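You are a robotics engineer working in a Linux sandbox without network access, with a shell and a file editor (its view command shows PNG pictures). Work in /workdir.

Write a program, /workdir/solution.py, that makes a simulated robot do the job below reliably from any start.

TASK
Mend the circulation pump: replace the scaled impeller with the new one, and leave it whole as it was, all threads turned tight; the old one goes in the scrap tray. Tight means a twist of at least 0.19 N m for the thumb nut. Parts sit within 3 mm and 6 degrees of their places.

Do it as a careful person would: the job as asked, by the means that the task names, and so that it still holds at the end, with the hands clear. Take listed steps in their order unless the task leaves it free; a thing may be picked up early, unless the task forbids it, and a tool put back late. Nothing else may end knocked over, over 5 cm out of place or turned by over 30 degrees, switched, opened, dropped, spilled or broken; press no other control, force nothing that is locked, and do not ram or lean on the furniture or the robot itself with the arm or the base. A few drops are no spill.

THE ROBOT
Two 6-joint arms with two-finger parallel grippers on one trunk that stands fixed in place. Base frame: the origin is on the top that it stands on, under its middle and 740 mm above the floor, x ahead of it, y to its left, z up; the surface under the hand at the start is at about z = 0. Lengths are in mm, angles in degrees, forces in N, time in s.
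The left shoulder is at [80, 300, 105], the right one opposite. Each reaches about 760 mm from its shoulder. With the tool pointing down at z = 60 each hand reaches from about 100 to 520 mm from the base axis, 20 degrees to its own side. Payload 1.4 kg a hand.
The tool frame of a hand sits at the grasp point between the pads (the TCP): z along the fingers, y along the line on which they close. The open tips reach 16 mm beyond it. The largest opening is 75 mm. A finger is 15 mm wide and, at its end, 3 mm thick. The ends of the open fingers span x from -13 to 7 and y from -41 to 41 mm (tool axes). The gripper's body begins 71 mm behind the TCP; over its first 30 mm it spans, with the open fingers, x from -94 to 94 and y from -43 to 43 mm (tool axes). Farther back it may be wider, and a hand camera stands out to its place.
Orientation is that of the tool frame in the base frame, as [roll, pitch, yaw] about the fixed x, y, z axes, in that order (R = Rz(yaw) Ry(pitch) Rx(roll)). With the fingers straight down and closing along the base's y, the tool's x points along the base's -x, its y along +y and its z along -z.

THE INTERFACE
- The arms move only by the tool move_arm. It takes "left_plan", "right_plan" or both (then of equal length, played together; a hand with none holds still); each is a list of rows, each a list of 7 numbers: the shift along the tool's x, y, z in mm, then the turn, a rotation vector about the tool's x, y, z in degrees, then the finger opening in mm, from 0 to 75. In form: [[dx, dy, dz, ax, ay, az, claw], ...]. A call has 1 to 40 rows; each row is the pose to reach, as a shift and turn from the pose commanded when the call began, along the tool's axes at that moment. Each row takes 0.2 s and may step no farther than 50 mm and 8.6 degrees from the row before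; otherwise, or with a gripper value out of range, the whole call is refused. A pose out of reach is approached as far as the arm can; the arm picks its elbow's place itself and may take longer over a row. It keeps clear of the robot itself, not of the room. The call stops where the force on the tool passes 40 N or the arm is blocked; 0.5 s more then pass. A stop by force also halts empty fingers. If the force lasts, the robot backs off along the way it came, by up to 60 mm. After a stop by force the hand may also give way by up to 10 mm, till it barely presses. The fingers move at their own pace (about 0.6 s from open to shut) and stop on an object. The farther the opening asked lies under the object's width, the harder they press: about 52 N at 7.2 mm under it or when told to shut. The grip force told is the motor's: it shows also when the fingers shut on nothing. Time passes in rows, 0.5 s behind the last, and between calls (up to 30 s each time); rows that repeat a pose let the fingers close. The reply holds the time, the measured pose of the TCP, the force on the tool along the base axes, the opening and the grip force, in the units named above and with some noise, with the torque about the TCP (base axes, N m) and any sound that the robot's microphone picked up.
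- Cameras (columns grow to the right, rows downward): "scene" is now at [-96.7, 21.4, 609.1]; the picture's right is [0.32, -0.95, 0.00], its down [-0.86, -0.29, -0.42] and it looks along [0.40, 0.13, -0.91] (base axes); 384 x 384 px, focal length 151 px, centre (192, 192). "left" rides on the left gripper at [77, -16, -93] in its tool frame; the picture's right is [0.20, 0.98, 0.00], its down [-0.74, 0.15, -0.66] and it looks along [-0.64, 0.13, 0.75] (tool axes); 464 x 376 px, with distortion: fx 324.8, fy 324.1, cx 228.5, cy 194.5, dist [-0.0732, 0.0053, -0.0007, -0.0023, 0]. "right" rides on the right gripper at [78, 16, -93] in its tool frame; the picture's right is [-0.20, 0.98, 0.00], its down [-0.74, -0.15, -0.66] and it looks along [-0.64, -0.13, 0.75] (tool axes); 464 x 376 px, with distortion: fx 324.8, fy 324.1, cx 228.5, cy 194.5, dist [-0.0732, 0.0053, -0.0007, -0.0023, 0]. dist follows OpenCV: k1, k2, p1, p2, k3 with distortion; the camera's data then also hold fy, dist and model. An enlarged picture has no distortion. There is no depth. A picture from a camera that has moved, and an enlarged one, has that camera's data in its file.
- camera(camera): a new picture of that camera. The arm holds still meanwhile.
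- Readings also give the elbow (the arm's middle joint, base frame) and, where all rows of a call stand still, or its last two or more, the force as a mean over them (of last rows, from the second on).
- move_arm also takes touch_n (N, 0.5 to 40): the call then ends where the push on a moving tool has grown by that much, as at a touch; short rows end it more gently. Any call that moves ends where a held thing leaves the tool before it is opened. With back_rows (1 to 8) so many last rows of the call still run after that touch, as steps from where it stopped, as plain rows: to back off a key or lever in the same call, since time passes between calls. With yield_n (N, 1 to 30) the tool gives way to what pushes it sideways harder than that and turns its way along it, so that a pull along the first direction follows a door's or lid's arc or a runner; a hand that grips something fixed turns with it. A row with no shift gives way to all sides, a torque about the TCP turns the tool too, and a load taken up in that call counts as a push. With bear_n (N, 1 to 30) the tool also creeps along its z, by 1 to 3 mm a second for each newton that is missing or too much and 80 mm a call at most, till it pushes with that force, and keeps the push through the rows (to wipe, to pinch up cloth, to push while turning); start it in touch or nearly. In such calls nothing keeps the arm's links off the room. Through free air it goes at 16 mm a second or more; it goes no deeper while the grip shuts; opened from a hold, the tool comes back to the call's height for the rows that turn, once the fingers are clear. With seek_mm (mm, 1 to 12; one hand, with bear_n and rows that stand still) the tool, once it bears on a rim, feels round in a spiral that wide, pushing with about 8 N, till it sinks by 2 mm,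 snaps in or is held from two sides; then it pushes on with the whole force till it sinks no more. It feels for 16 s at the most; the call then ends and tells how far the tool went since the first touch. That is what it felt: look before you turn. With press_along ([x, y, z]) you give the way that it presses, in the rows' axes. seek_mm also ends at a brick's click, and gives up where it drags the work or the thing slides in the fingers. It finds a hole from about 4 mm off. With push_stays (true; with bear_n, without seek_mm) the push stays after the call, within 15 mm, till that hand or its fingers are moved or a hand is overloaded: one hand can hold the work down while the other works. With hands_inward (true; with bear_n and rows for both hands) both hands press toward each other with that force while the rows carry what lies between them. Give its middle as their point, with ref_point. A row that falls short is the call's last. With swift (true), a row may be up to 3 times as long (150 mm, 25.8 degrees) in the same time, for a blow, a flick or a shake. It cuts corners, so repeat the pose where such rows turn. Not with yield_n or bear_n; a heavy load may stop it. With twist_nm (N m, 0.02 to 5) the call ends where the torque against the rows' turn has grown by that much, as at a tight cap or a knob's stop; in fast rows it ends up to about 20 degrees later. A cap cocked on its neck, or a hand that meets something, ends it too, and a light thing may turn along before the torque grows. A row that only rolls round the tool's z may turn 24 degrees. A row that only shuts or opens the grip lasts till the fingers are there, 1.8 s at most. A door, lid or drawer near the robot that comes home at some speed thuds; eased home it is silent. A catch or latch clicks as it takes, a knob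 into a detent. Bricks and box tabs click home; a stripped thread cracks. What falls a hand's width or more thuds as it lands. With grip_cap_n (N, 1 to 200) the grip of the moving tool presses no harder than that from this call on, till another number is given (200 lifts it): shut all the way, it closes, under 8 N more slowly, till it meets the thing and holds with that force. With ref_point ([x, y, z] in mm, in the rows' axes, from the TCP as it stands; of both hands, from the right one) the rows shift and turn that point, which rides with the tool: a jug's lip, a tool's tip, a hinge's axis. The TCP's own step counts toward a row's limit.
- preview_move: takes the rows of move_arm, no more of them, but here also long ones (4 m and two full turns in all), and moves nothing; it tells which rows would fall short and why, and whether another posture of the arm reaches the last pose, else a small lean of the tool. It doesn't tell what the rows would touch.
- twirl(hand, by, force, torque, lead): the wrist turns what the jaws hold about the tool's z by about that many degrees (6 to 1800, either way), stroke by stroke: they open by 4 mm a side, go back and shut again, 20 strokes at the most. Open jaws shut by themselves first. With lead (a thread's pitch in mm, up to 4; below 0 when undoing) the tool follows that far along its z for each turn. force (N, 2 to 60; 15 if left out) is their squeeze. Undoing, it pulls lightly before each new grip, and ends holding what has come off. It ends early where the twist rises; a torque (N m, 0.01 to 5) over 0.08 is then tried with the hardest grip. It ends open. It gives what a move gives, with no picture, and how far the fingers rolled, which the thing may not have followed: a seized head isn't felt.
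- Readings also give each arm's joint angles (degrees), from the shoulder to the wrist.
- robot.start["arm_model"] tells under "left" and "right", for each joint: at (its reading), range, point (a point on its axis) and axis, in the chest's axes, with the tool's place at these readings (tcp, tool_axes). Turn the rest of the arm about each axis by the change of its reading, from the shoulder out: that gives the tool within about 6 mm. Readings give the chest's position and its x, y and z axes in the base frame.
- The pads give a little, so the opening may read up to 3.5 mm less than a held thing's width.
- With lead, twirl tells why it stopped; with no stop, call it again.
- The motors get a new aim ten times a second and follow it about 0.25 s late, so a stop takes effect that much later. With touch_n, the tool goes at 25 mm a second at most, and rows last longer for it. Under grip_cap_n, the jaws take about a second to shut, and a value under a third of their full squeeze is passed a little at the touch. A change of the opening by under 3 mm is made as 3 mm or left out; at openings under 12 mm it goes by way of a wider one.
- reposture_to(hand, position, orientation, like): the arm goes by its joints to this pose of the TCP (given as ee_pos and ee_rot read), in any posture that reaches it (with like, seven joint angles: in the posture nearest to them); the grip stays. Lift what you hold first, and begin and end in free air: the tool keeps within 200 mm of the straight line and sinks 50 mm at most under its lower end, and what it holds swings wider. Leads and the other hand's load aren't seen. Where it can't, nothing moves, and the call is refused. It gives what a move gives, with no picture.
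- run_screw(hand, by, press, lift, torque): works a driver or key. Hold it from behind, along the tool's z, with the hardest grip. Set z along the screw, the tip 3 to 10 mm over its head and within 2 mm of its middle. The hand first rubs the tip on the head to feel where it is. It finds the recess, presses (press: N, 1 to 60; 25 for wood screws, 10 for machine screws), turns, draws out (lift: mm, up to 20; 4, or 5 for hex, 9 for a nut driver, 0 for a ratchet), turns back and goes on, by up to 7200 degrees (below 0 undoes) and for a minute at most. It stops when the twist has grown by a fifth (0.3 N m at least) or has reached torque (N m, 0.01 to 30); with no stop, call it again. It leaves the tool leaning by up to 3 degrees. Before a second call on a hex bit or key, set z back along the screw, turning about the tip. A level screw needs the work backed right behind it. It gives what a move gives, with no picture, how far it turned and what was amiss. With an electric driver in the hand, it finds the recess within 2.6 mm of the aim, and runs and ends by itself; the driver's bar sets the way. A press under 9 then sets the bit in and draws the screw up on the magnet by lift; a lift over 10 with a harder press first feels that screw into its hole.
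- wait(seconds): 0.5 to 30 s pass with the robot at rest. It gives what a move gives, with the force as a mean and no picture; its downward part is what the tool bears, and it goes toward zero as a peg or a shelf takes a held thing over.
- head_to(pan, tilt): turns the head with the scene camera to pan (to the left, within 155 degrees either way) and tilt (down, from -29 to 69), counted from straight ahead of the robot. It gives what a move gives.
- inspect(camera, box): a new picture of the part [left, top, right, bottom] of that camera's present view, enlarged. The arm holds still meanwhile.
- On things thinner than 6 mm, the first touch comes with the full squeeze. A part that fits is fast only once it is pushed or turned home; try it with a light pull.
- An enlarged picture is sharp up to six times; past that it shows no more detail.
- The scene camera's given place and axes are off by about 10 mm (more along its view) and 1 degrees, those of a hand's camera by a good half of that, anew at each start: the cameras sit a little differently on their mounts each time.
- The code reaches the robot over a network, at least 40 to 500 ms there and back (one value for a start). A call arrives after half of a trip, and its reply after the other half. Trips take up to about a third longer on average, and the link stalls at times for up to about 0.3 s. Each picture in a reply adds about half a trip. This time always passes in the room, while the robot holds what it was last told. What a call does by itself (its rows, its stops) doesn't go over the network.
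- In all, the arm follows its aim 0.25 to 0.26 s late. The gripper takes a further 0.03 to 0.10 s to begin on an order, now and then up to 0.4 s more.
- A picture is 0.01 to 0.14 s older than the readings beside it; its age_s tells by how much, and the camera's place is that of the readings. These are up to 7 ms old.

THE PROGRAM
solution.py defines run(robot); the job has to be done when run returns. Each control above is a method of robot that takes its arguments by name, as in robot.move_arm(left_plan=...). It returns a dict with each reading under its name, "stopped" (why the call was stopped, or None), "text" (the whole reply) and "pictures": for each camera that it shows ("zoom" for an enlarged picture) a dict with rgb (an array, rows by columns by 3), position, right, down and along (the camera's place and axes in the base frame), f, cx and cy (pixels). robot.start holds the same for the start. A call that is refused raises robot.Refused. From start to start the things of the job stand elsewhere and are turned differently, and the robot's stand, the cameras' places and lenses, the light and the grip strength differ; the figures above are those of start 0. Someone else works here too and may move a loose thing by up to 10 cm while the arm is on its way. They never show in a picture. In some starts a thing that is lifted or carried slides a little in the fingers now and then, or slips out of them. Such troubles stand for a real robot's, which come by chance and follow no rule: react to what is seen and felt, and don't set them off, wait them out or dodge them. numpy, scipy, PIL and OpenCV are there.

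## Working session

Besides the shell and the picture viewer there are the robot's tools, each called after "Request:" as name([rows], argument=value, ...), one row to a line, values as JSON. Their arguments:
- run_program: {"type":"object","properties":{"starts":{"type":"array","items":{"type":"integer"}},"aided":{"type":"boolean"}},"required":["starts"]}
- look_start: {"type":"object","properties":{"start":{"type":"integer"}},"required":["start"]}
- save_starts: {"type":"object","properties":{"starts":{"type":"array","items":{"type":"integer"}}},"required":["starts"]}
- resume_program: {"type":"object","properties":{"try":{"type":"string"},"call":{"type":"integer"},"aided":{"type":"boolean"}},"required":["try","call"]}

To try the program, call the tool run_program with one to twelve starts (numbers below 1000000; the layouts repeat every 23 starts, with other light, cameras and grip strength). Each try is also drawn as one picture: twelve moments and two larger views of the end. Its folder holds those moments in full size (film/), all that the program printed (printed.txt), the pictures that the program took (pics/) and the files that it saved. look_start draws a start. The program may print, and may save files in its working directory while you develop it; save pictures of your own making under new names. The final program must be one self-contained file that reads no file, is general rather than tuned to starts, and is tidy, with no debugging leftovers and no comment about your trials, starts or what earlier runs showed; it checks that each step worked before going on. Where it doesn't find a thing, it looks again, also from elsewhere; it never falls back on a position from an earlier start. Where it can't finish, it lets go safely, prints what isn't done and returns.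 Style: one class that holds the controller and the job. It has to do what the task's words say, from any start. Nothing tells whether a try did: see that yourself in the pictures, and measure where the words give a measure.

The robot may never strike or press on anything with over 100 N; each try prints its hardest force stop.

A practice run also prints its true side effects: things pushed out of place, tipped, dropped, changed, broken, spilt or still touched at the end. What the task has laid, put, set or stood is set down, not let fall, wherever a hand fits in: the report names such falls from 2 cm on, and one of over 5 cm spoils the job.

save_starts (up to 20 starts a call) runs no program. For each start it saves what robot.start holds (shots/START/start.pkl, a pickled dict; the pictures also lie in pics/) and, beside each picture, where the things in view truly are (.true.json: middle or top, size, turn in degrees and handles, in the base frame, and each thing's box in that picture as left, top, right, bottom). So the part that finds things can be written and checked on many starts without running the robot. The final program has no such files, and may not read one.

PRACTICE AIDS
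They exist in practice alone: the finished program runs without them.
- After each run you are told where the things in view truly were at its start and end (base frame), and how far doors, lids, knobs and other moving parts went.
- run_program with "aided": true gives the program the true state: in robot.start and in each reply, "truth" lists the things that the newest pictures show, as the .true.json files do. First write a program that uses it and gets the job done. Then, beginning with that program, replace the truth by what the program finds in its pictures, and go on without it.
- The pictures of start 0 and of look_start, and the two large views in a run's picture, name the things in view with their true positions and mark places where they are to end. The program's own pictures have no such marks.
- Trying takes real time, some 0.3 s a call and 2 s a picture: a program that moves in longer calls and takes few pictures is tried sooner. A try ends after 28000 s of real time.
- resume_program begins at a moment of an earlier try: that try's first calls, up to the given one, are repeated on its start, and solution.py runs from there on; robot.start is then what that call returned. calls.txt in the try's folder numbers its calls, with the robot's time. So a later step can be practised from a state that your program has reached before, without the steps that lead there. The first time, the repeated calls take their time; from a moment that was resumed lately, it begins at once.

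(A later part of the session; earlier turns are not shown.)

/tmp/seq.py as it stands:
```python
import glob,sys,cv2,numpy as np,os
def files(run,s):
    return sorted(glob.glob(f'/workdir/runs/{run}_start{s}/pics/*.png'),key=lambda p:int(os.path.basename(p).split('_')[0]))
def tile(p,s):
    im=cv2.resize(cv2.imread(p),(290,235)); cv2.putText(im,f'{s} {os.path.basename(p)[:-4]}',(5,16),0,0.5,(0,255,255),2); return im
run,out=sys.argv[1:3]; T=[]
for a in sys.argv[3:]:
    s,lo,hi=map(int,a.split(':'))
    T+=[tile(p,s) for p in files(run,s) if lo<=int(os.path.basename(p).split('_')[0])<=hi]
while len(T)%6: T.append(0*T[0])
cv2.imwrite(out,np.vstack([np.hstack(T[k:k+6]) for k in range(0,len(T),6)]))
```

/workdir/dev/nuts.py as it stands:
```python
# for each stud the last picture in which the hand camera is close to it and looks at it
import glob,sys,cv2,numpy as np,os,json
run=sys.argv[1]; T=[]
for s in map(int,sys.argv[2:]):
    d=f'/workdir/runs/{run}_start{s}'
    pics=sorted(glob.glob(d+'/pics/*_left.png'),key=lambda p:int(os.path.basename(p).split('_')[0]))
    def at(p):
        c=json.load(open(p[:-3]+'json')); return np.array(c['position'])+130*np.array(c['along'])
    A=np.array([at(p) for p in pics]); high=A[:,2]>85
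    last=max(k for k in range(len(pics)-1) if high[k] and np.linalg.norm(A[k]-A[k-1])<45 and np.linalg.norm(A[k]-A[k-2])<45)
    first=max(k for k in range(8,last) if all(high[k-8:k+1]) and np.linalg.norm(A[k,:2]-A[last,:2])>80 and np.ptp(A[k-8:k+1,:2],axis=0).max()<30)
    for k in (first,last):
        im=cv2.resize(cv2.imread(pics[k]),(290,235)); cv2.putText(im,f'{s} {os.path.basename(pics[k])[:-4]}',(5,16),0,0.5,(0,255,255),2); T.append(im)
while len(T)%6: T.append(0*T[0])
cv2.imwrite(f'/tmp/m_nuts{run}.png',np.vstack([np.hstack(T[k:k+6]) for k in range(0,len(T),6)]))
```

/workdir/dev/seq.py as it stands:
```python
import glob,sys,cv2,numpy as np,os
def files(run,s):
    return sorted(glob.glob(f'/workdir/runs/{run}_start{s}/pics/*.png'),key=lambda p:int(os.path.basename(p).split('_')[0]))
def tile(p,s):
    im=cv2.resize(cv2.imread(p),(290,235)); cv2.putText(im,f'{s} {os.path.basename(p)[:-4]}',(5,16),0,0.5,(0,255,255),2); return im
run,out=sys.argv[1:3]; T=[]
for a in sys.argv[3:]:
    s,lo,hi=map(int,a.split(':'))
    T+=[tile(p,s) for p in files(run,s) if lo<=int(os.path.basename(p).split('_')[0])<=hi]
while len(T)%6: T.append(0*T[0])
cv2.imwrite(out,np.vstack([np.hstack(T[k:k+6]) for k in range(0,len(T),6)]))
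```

View /tmp/a.png

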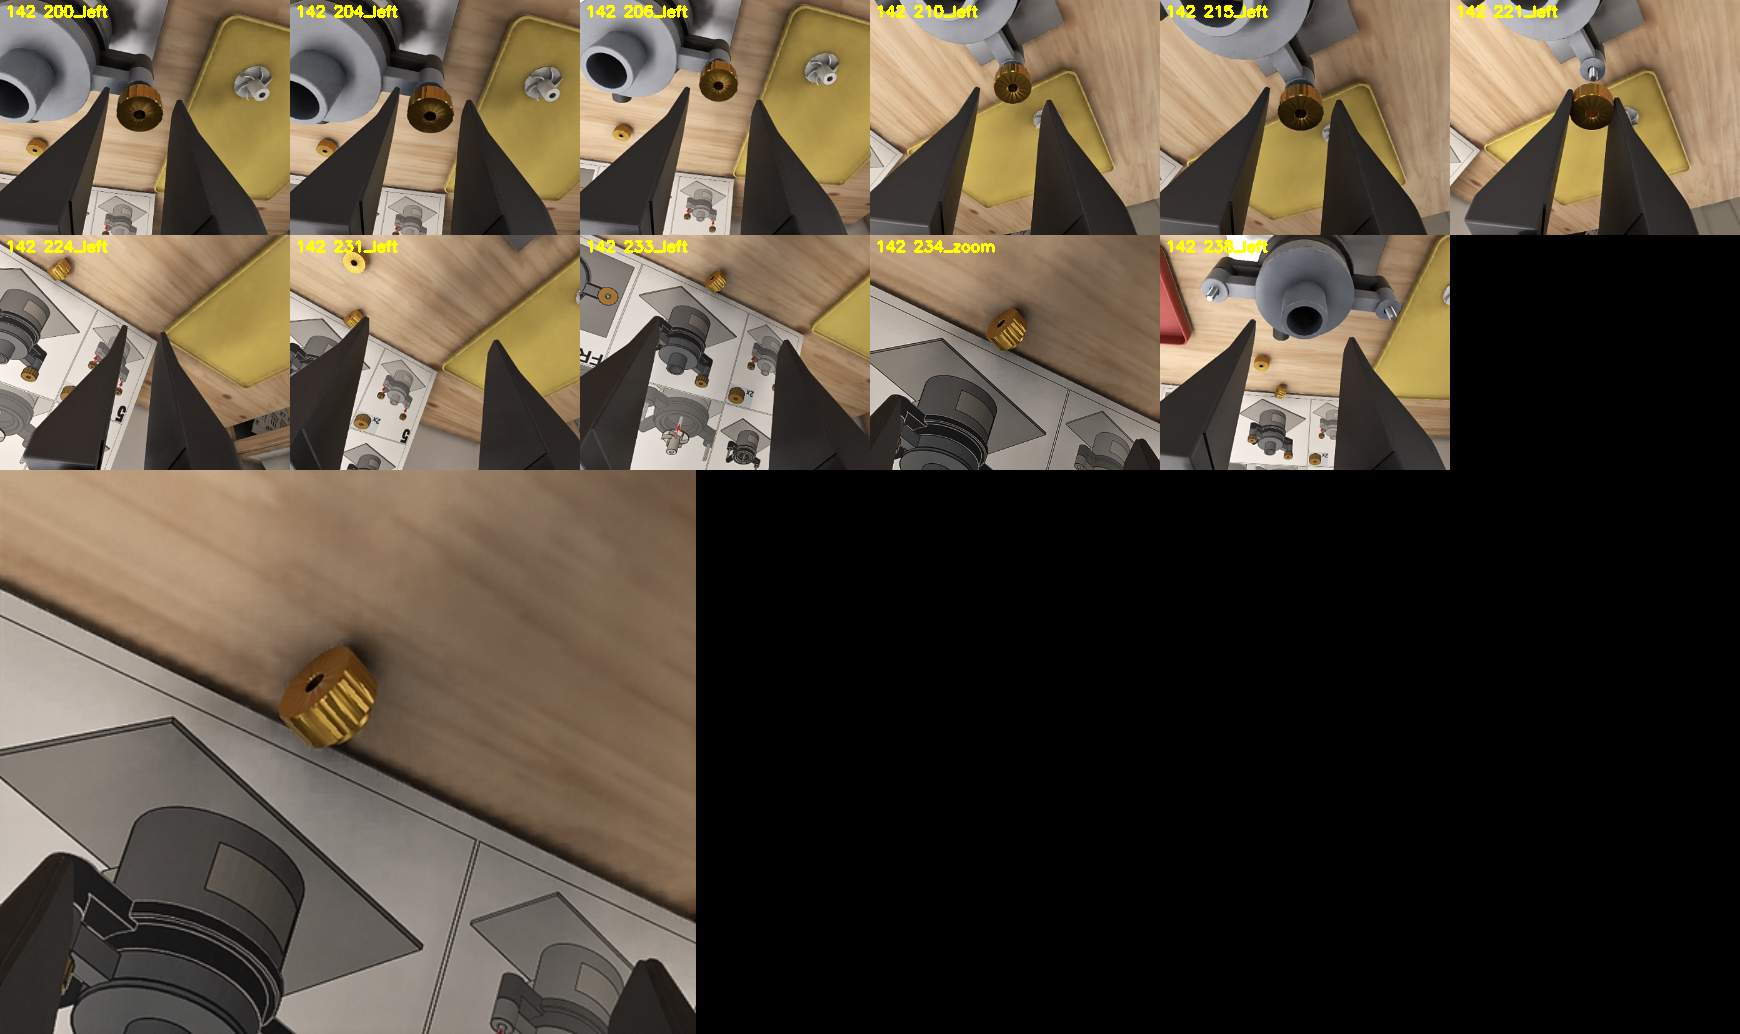

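```bash
cd /workdir; for s in 130 138 140 141; do echo $s $(ls runs/027_start$s/pics | grep 'zoom.png' | sort -n | tail -n +4 | tr -d 'a-z_.' | tr '\n' ' '); done; python dev/seq.py 027 /tmp/a.png 140:205:243 140:249:262 140:470:545; python -c "
import cv2; print(cv2.imread('/tmp/a.png').shape)"
```

```text
130 031 485
138 031 666
140 006 007 008 036 244 245 246 247 248 249 252 480 527 715 750 894
141 006 007 008 034 550 586 629
(1410, 1740, 3)
```

View /tmp/a.png

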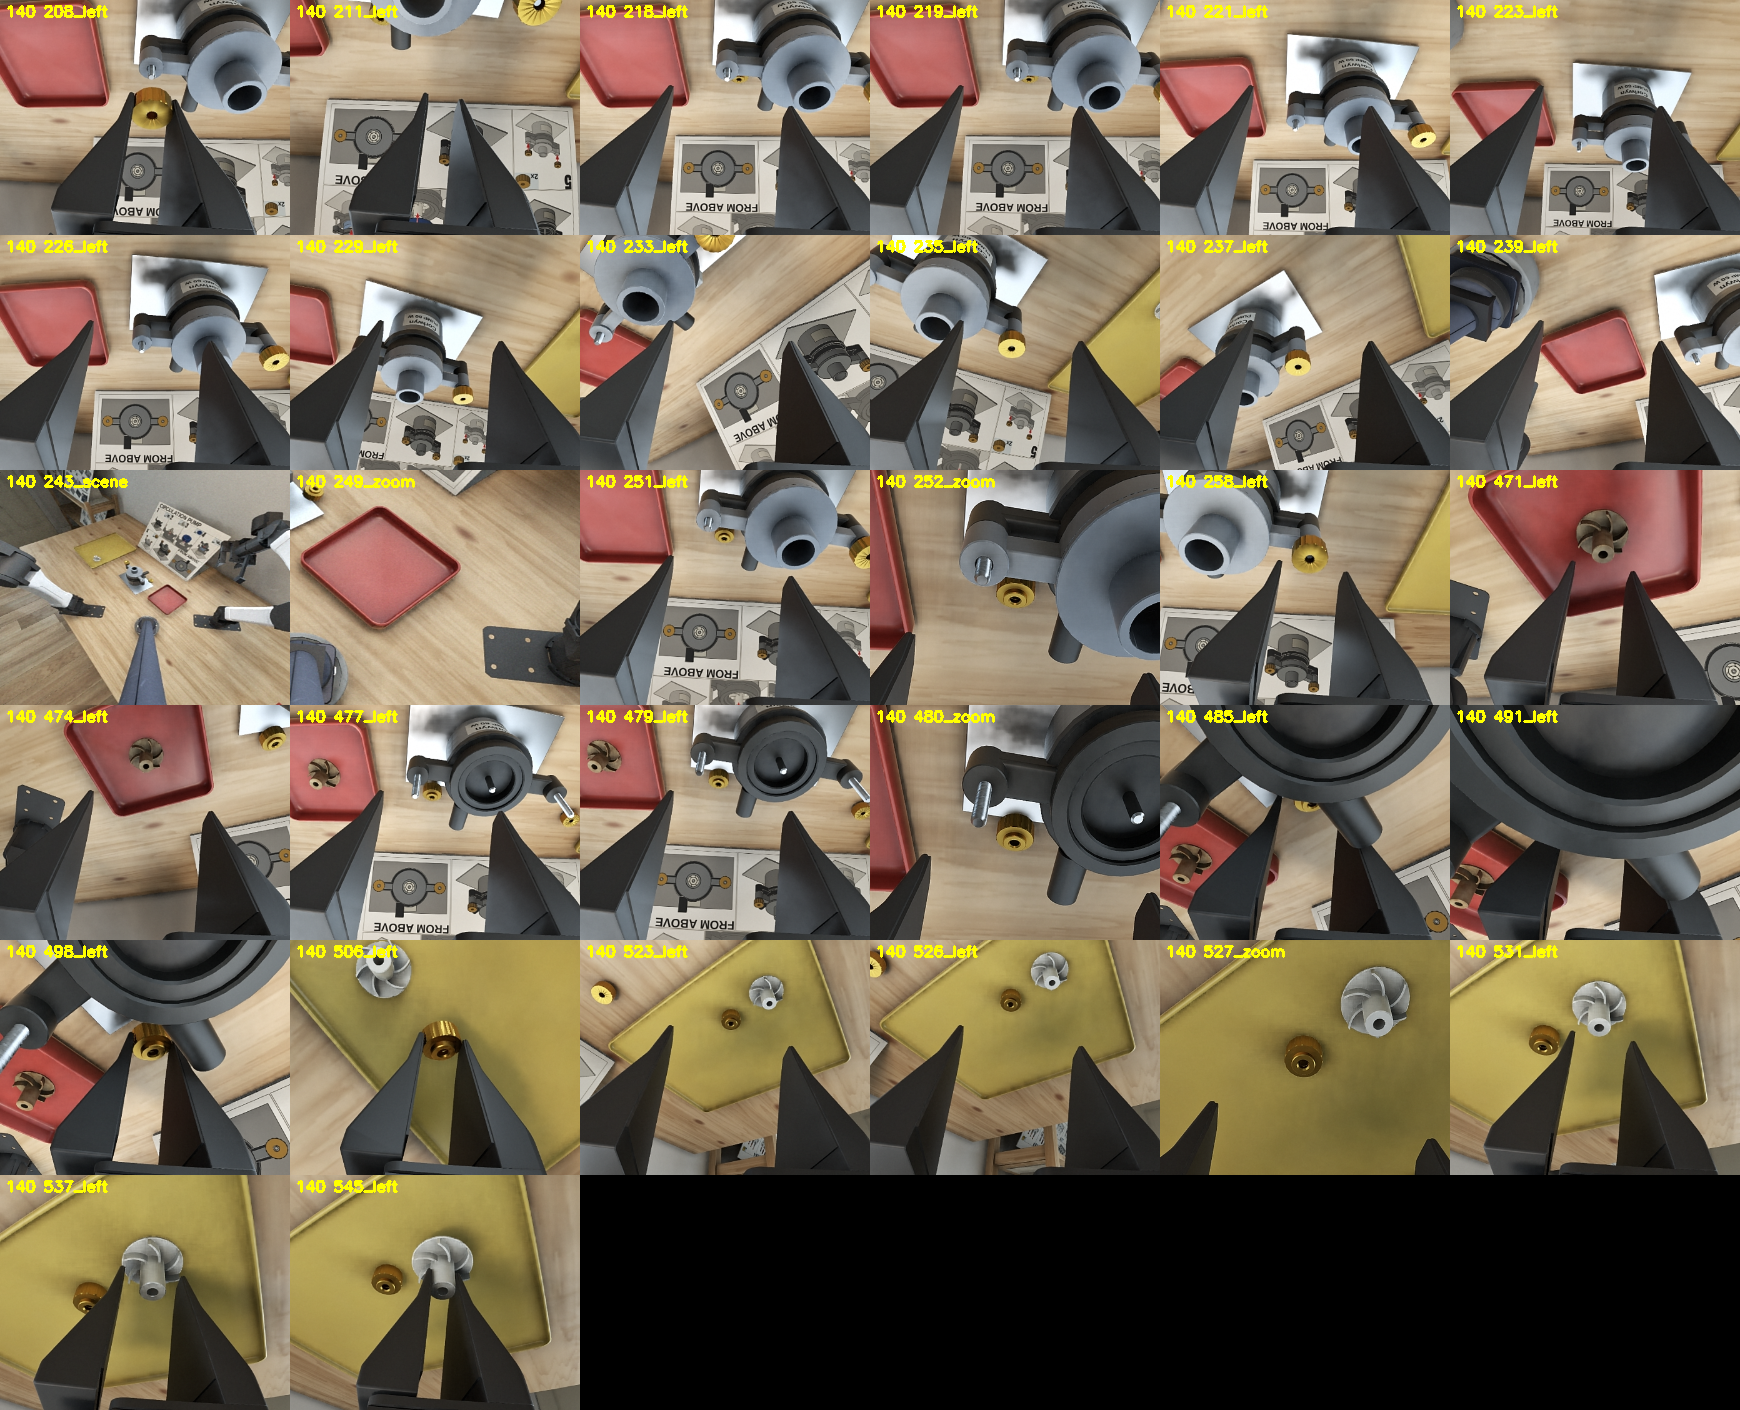

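```bash
cd /workdir; python dev/seq.py 027 /tmp/a.png 141:525:592 141:620:632 130:478:487 138:660:668; python -c "
import cv2; a=cv2.imread('/tmp/a.png'); print(a.shape); cv2.imwrite('/tmp/a.png',cv2.resize(a,None,fx=.8,fy=.8,interpolation=cv2.INTER_AREA))"
```

```text
(1175, 1740, 3)
```

View /tmp/a.png

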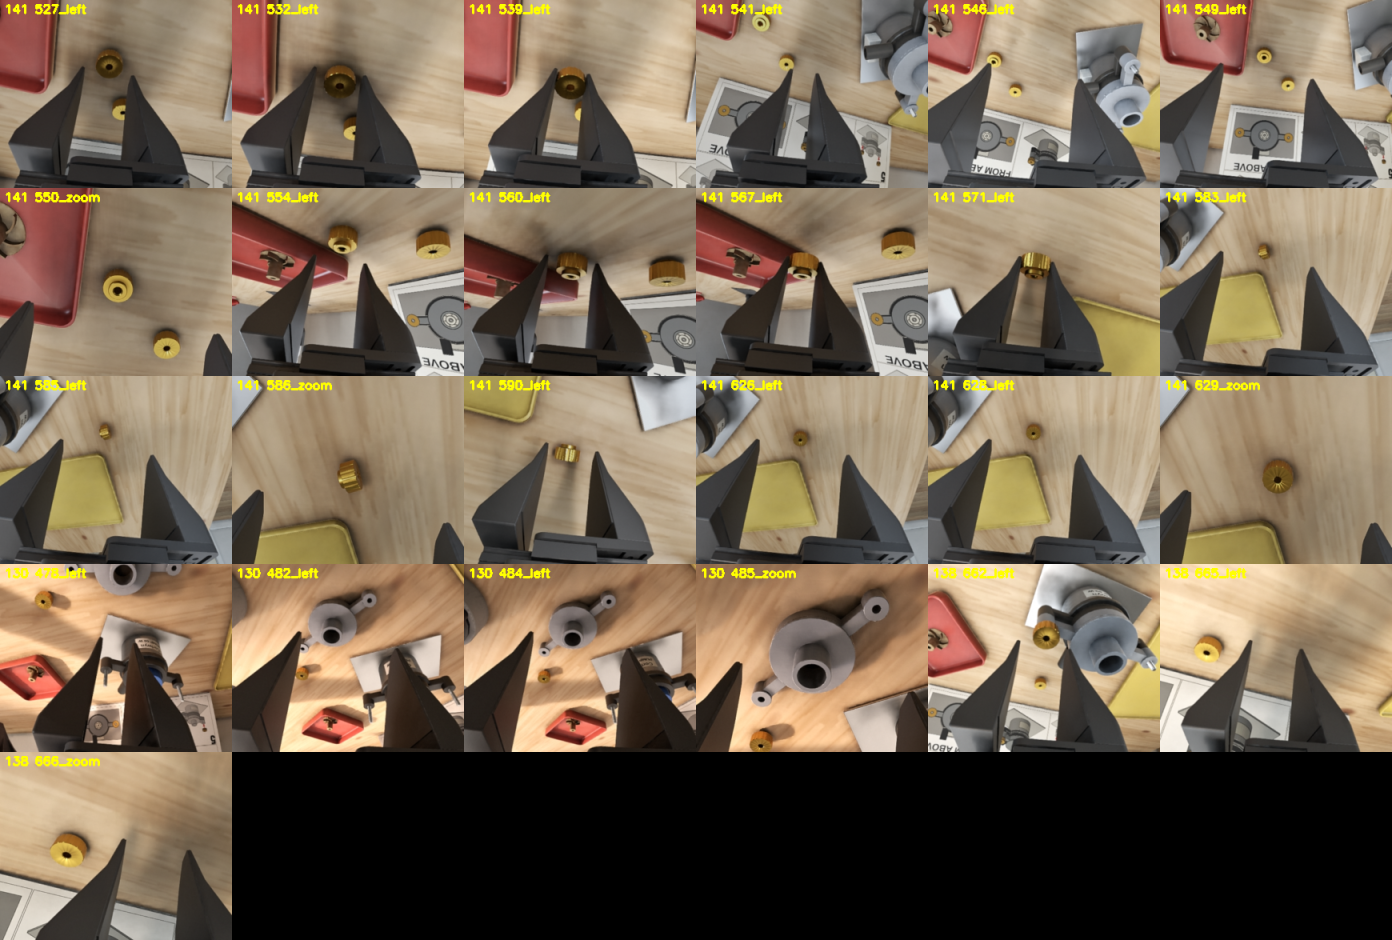

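```bash
cd /workdir/dev
cat t5.py; echo ----; cat e14.py; echo ----; cat e11.py; ls ../runs | grep -E "^02[234]" | tr '\n' ' '
```

```text
# offline planning check on true layouts
from sv import *
import time,json
def layout(i):
    j=job(i); T={}
    for s in (i,i+23):
        for f in glob.glob(f'/workdir/shots/{s}/pics/*.true.json'): T.update(tdict(json.load(open(f))['things']))
    L,o=loadrun(folder(i))
    for _,r in L: T.update(tdict(r.get('truth',[])))
    P=lambda n,z=0: frame([*T[n]['centre'][:2],z])@turn(z=T[n]['yaw'])
    j.pump=P('pump cover'); j.scrap_tray=P('scrap tray'); j.parts_tray=P('parts tray'); j.leaflet=P('leaflet'); j.new.pose=P('new impeller',4)
    j.spares_body=lambda T: True; j.doubt=0
    if len(sys.argv)>3: j.offsets=np.array([0,0,0,*map(float,sys.argv[3].split(','))])
    return j,T
def desc(j,T): return 'r%3.0f s%4.0f t%2.0f'%(j.radius(apply(T,PAD)),wrap(yaw_of(T)-j.azimuth(apply(T,PAD))),slope_of(T@DOWN))
if __name__=='__main__':
  ims=[]
  for i in range(int(sys.argv[1]),int(sys.argv[2])):
    j,T=layout(i); t0=time.time(); out='%2d r%3.0f '%(i,j.radius(j.pump[:3,3]))
    try:
        B=j.plan_parking(j.cover,inv(j.plan_hold(j.cover,'bench')),[]); B=list(apply(B,j.outline(COVER,np.array([1,0,1e3]),12)[0]))
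        for n in j.nuts: out+=' %s'%(j.plan_strokes(n),)
        for p in (*j.nuts,j.cover,j.ring,j.old):
            h=j.plan_hold(p,'bench'); j.grasp=inv(h); out+=' |'+p.name[:3]+' '+desc(j,j.where(p)@h)[5:]; p.place='hand'; j.held=p
            p.pose=j.plan_parking(p,j.grasp,B if p.shape is NUT else []) if p is not j.old else j.plan_scrapping(p); p.place='bench'; j.held=None; out+=' > '+desc(j,p.pose@h)
        poses=[(p.shape,p.pose) for p in j.parts]
        out+='\n      '
        for p in (j.new,j.ring,j.cover,*j.nuts):
            h=j.plan_hold(p,'pump'); out+=' |'+p.name[:3]+' '+desc(j,p.pose@h); p.place='hand'; j.held=p; y=j.seat_yaw(p,inv(h),1)
            out+=' > '+('RELAY' if y is None else desc(j,j.in_pump(p)@turn(z=y)@h)[5:]); p.place='pump'; j.held=None
    except RuntimeError as e: out+=' FAIL '+str(e); poses=[]
    print(out,'%.0fs'%(time.time()-t0),flush=True)
    im=np.full((300,400,3),255,np.uint8); px=lambda q:(int((850-q[1])/3),int((780-q[0])/3))
    lf=T['leaflet']; LF=frame([*lf['centre'][:2],0])@turn(z=lf['yaw'])
    for shape,pose in poses+[(BODY,j.pump),(SCRAP_TRAY,j.scrap_tray),(PARTS_TRAY,j.parts_tray),([box(-210,210,-96,96,0,1,'xy')],LF),([tube(60,300,0,50,0,1,'o'),tube(0,0,0,55,0,1,'o')],np.eye(4))]:
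        for q in apply(pose,j.outline(shape,np.array([1,0,1e3]),2)[0]): cv2.circle(im,px(q),0,(200,0,0) if shape in(NUT,RING,COVER) else (0,0,0))
    cv2.putText(im,str(i),(4,20),0,.7,(0,100,0),2); cv2.imwrite(f'/tmp/pl{i}.png',im)
----
# recovery practice: let a nut go on purpose at random points of its carry
class Drop(Dbg):
    def drop(self, nut, rng, near):
        self.blocked = []
        for _ in range(6):
            if self.held is nut and slope_of(inv(self.grasp) @ DOWN) < 15: break
            self.take(nut, "pump") if self.held is None else self.park(nut)
        z = self.headroom() + nut.grip
        stud = self.in_pump(nut)[:3, 3]
        away = self.plan_parking(nut, self.grasp, [])[:3, 3]
        A, B = (self.raised(self.hand_pose(p * [1, 1, 0] + (0, 0, 20), 0, 0 if near else rng.uniform(12, 25)), z) for p in (stud, away))
        self.carry(A if near else B)
        if near:
            path = self.arc(A, B); k = rng.integers(0, 2)
            self.follow([*path[:k], nut.gape, *path[k:k + 4]])
        else: self.follow([nut.gape])
        self.call("wait", seconds=1)
        say("DROP near", near, self.ncalls)
        self.lose()
        say("LANDED", self.err(nut), "rel", apply(inv(self.pump), apply(nut.pose, (0, 0, 8))).round(), "slope", round(slope_of(nut.pose)))
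    def steps(self):
        rng = np.random.default_rng(int(abs(self.robot.start["left_ee_pos"][0]) * 100))
        nut = self.nuts[rng.integers(2)]
        def rounds():
            for k in range(6):
                self.checkpoint("d%d" % k)
                self.drop(nut, rng, k % 2 == 1)
                self.checkpoint("r%d" % k)
                for _ in range(4):
                    if slope_of(nut.pose) < 8 and not self.by_pump(nut.pose[:3, 3]): break
                    nut.place = "astray"; self.bring(nut, "bench")
                say("RECOVERED", self.err(nut), "slope", round(slope_of(nut.pose)))
        yield "survey", self.survey
        yield "nut", partial(self.remove, nut)
        yield "drops", rounds
def run(robot):
    j=Drop(robot)
    try: j.work()
    except Exception:
        import traceback; say(traceback.format_exc()); print('CRASH',traceback.format_exc()[-300:])
    finally: j.save()
----
def run(robot):
    j=Dbg.resume(robot,BLOB) if BLOB else Dbg(robot)
    try: j.work()
    except Exception:
        import traceback; say(traceback.format_exc()); print('CRASH',traceback.format_exc()[-300:])
    finally: j.save()
022_start13 022_start52 022_start53 022_start55 022_start57 022_start59 022_start60 022_start62 022_start64 022_start65 022_start66 022_start68 023_start62 023_start70 023_start78 023_start81 023_start88 023_start91 024_start100 024_start101 024_start102 024_start103 024_start104 024_start105 024_start106 024_start107 024_start108 024_start109 024_start110 024_start111 
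```

```bash
cd /workdir; cmp solution.py dev/solution_run027.py && echo same; ls dev; export OMP_NUM_THREADS=1; python dev/nuts.py 027 130 136 137 138 139 140 141 143 144 145 146; ls -la /tmp/m_*.png
```

```text
same
CT9.npy
V.npy
a.txt
all.py
an.py
au1.py
au2.py
au3.py
b.txt
ba1.py
ba2.py
base0.py
build.py
ck.py
col.pkl
core.py
dbg.py
e1.py
e10.py
e11.py
e12.py
e13.py
e14.py
e15.py
e2.py
e3.py
e4.py
e5.py
e6.py
e7.py
e8.py
e9.py
ed.py
err1.py
ev.py
f.sh
final.py
fing.py
fz.py
hs.py
id_a.pkl
id_b.pkl
ident.pkl
ins.py
kfit.py
kin.py
lay.py
lay2.py
lg.py
m.png
m2.png
mont.py
mont2.py
mv.py
nuts.py
ov.py
p1.py
p2.py
p3.py
p4.py
p5.py
p6.py
p7.py
seq.py
solution_run025.py
solution_run027.py
sv.py
t1.py
t10.py
t11.py
t12.py
t13.py
t14.py
t15.py
t16.py
t17.py
t18.py
t19.py
t2.py
t20.py
t21.py
t22.py
t23.py
t24.py
t3.py
t4.py
t5.py
t6.py
t7.py
t8.py
t9.py
tl.py
tq.sh
tr.sh
tr1.py
tr2.py
tr3.py
v1
v2
v3
v4
v5
v6
v7
v8
vis.py
x0.py
y0.py
-rw-r--r-- 1 agent agent 2190280 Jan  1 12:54 /tmp/m_end.png
-rw-r--r-- 1 agent agent 2675695 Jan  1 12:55 /tmp/m_nuts.png
-rw-r--r-- 1 agent agent  898784 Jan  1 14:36 /tmp/m_nuts025.png
-rw-r--r-- 1 agent agent 2353392 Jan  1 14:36 /tmp/m_nuts026.png
-rw-r--r-- 1 agent agent 2391499 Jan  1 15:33 /tmp/m_nuts027.png
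-rw-r--r-- 1 agent agent 2123754 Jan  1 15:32 /tmp/m_ring.png
```

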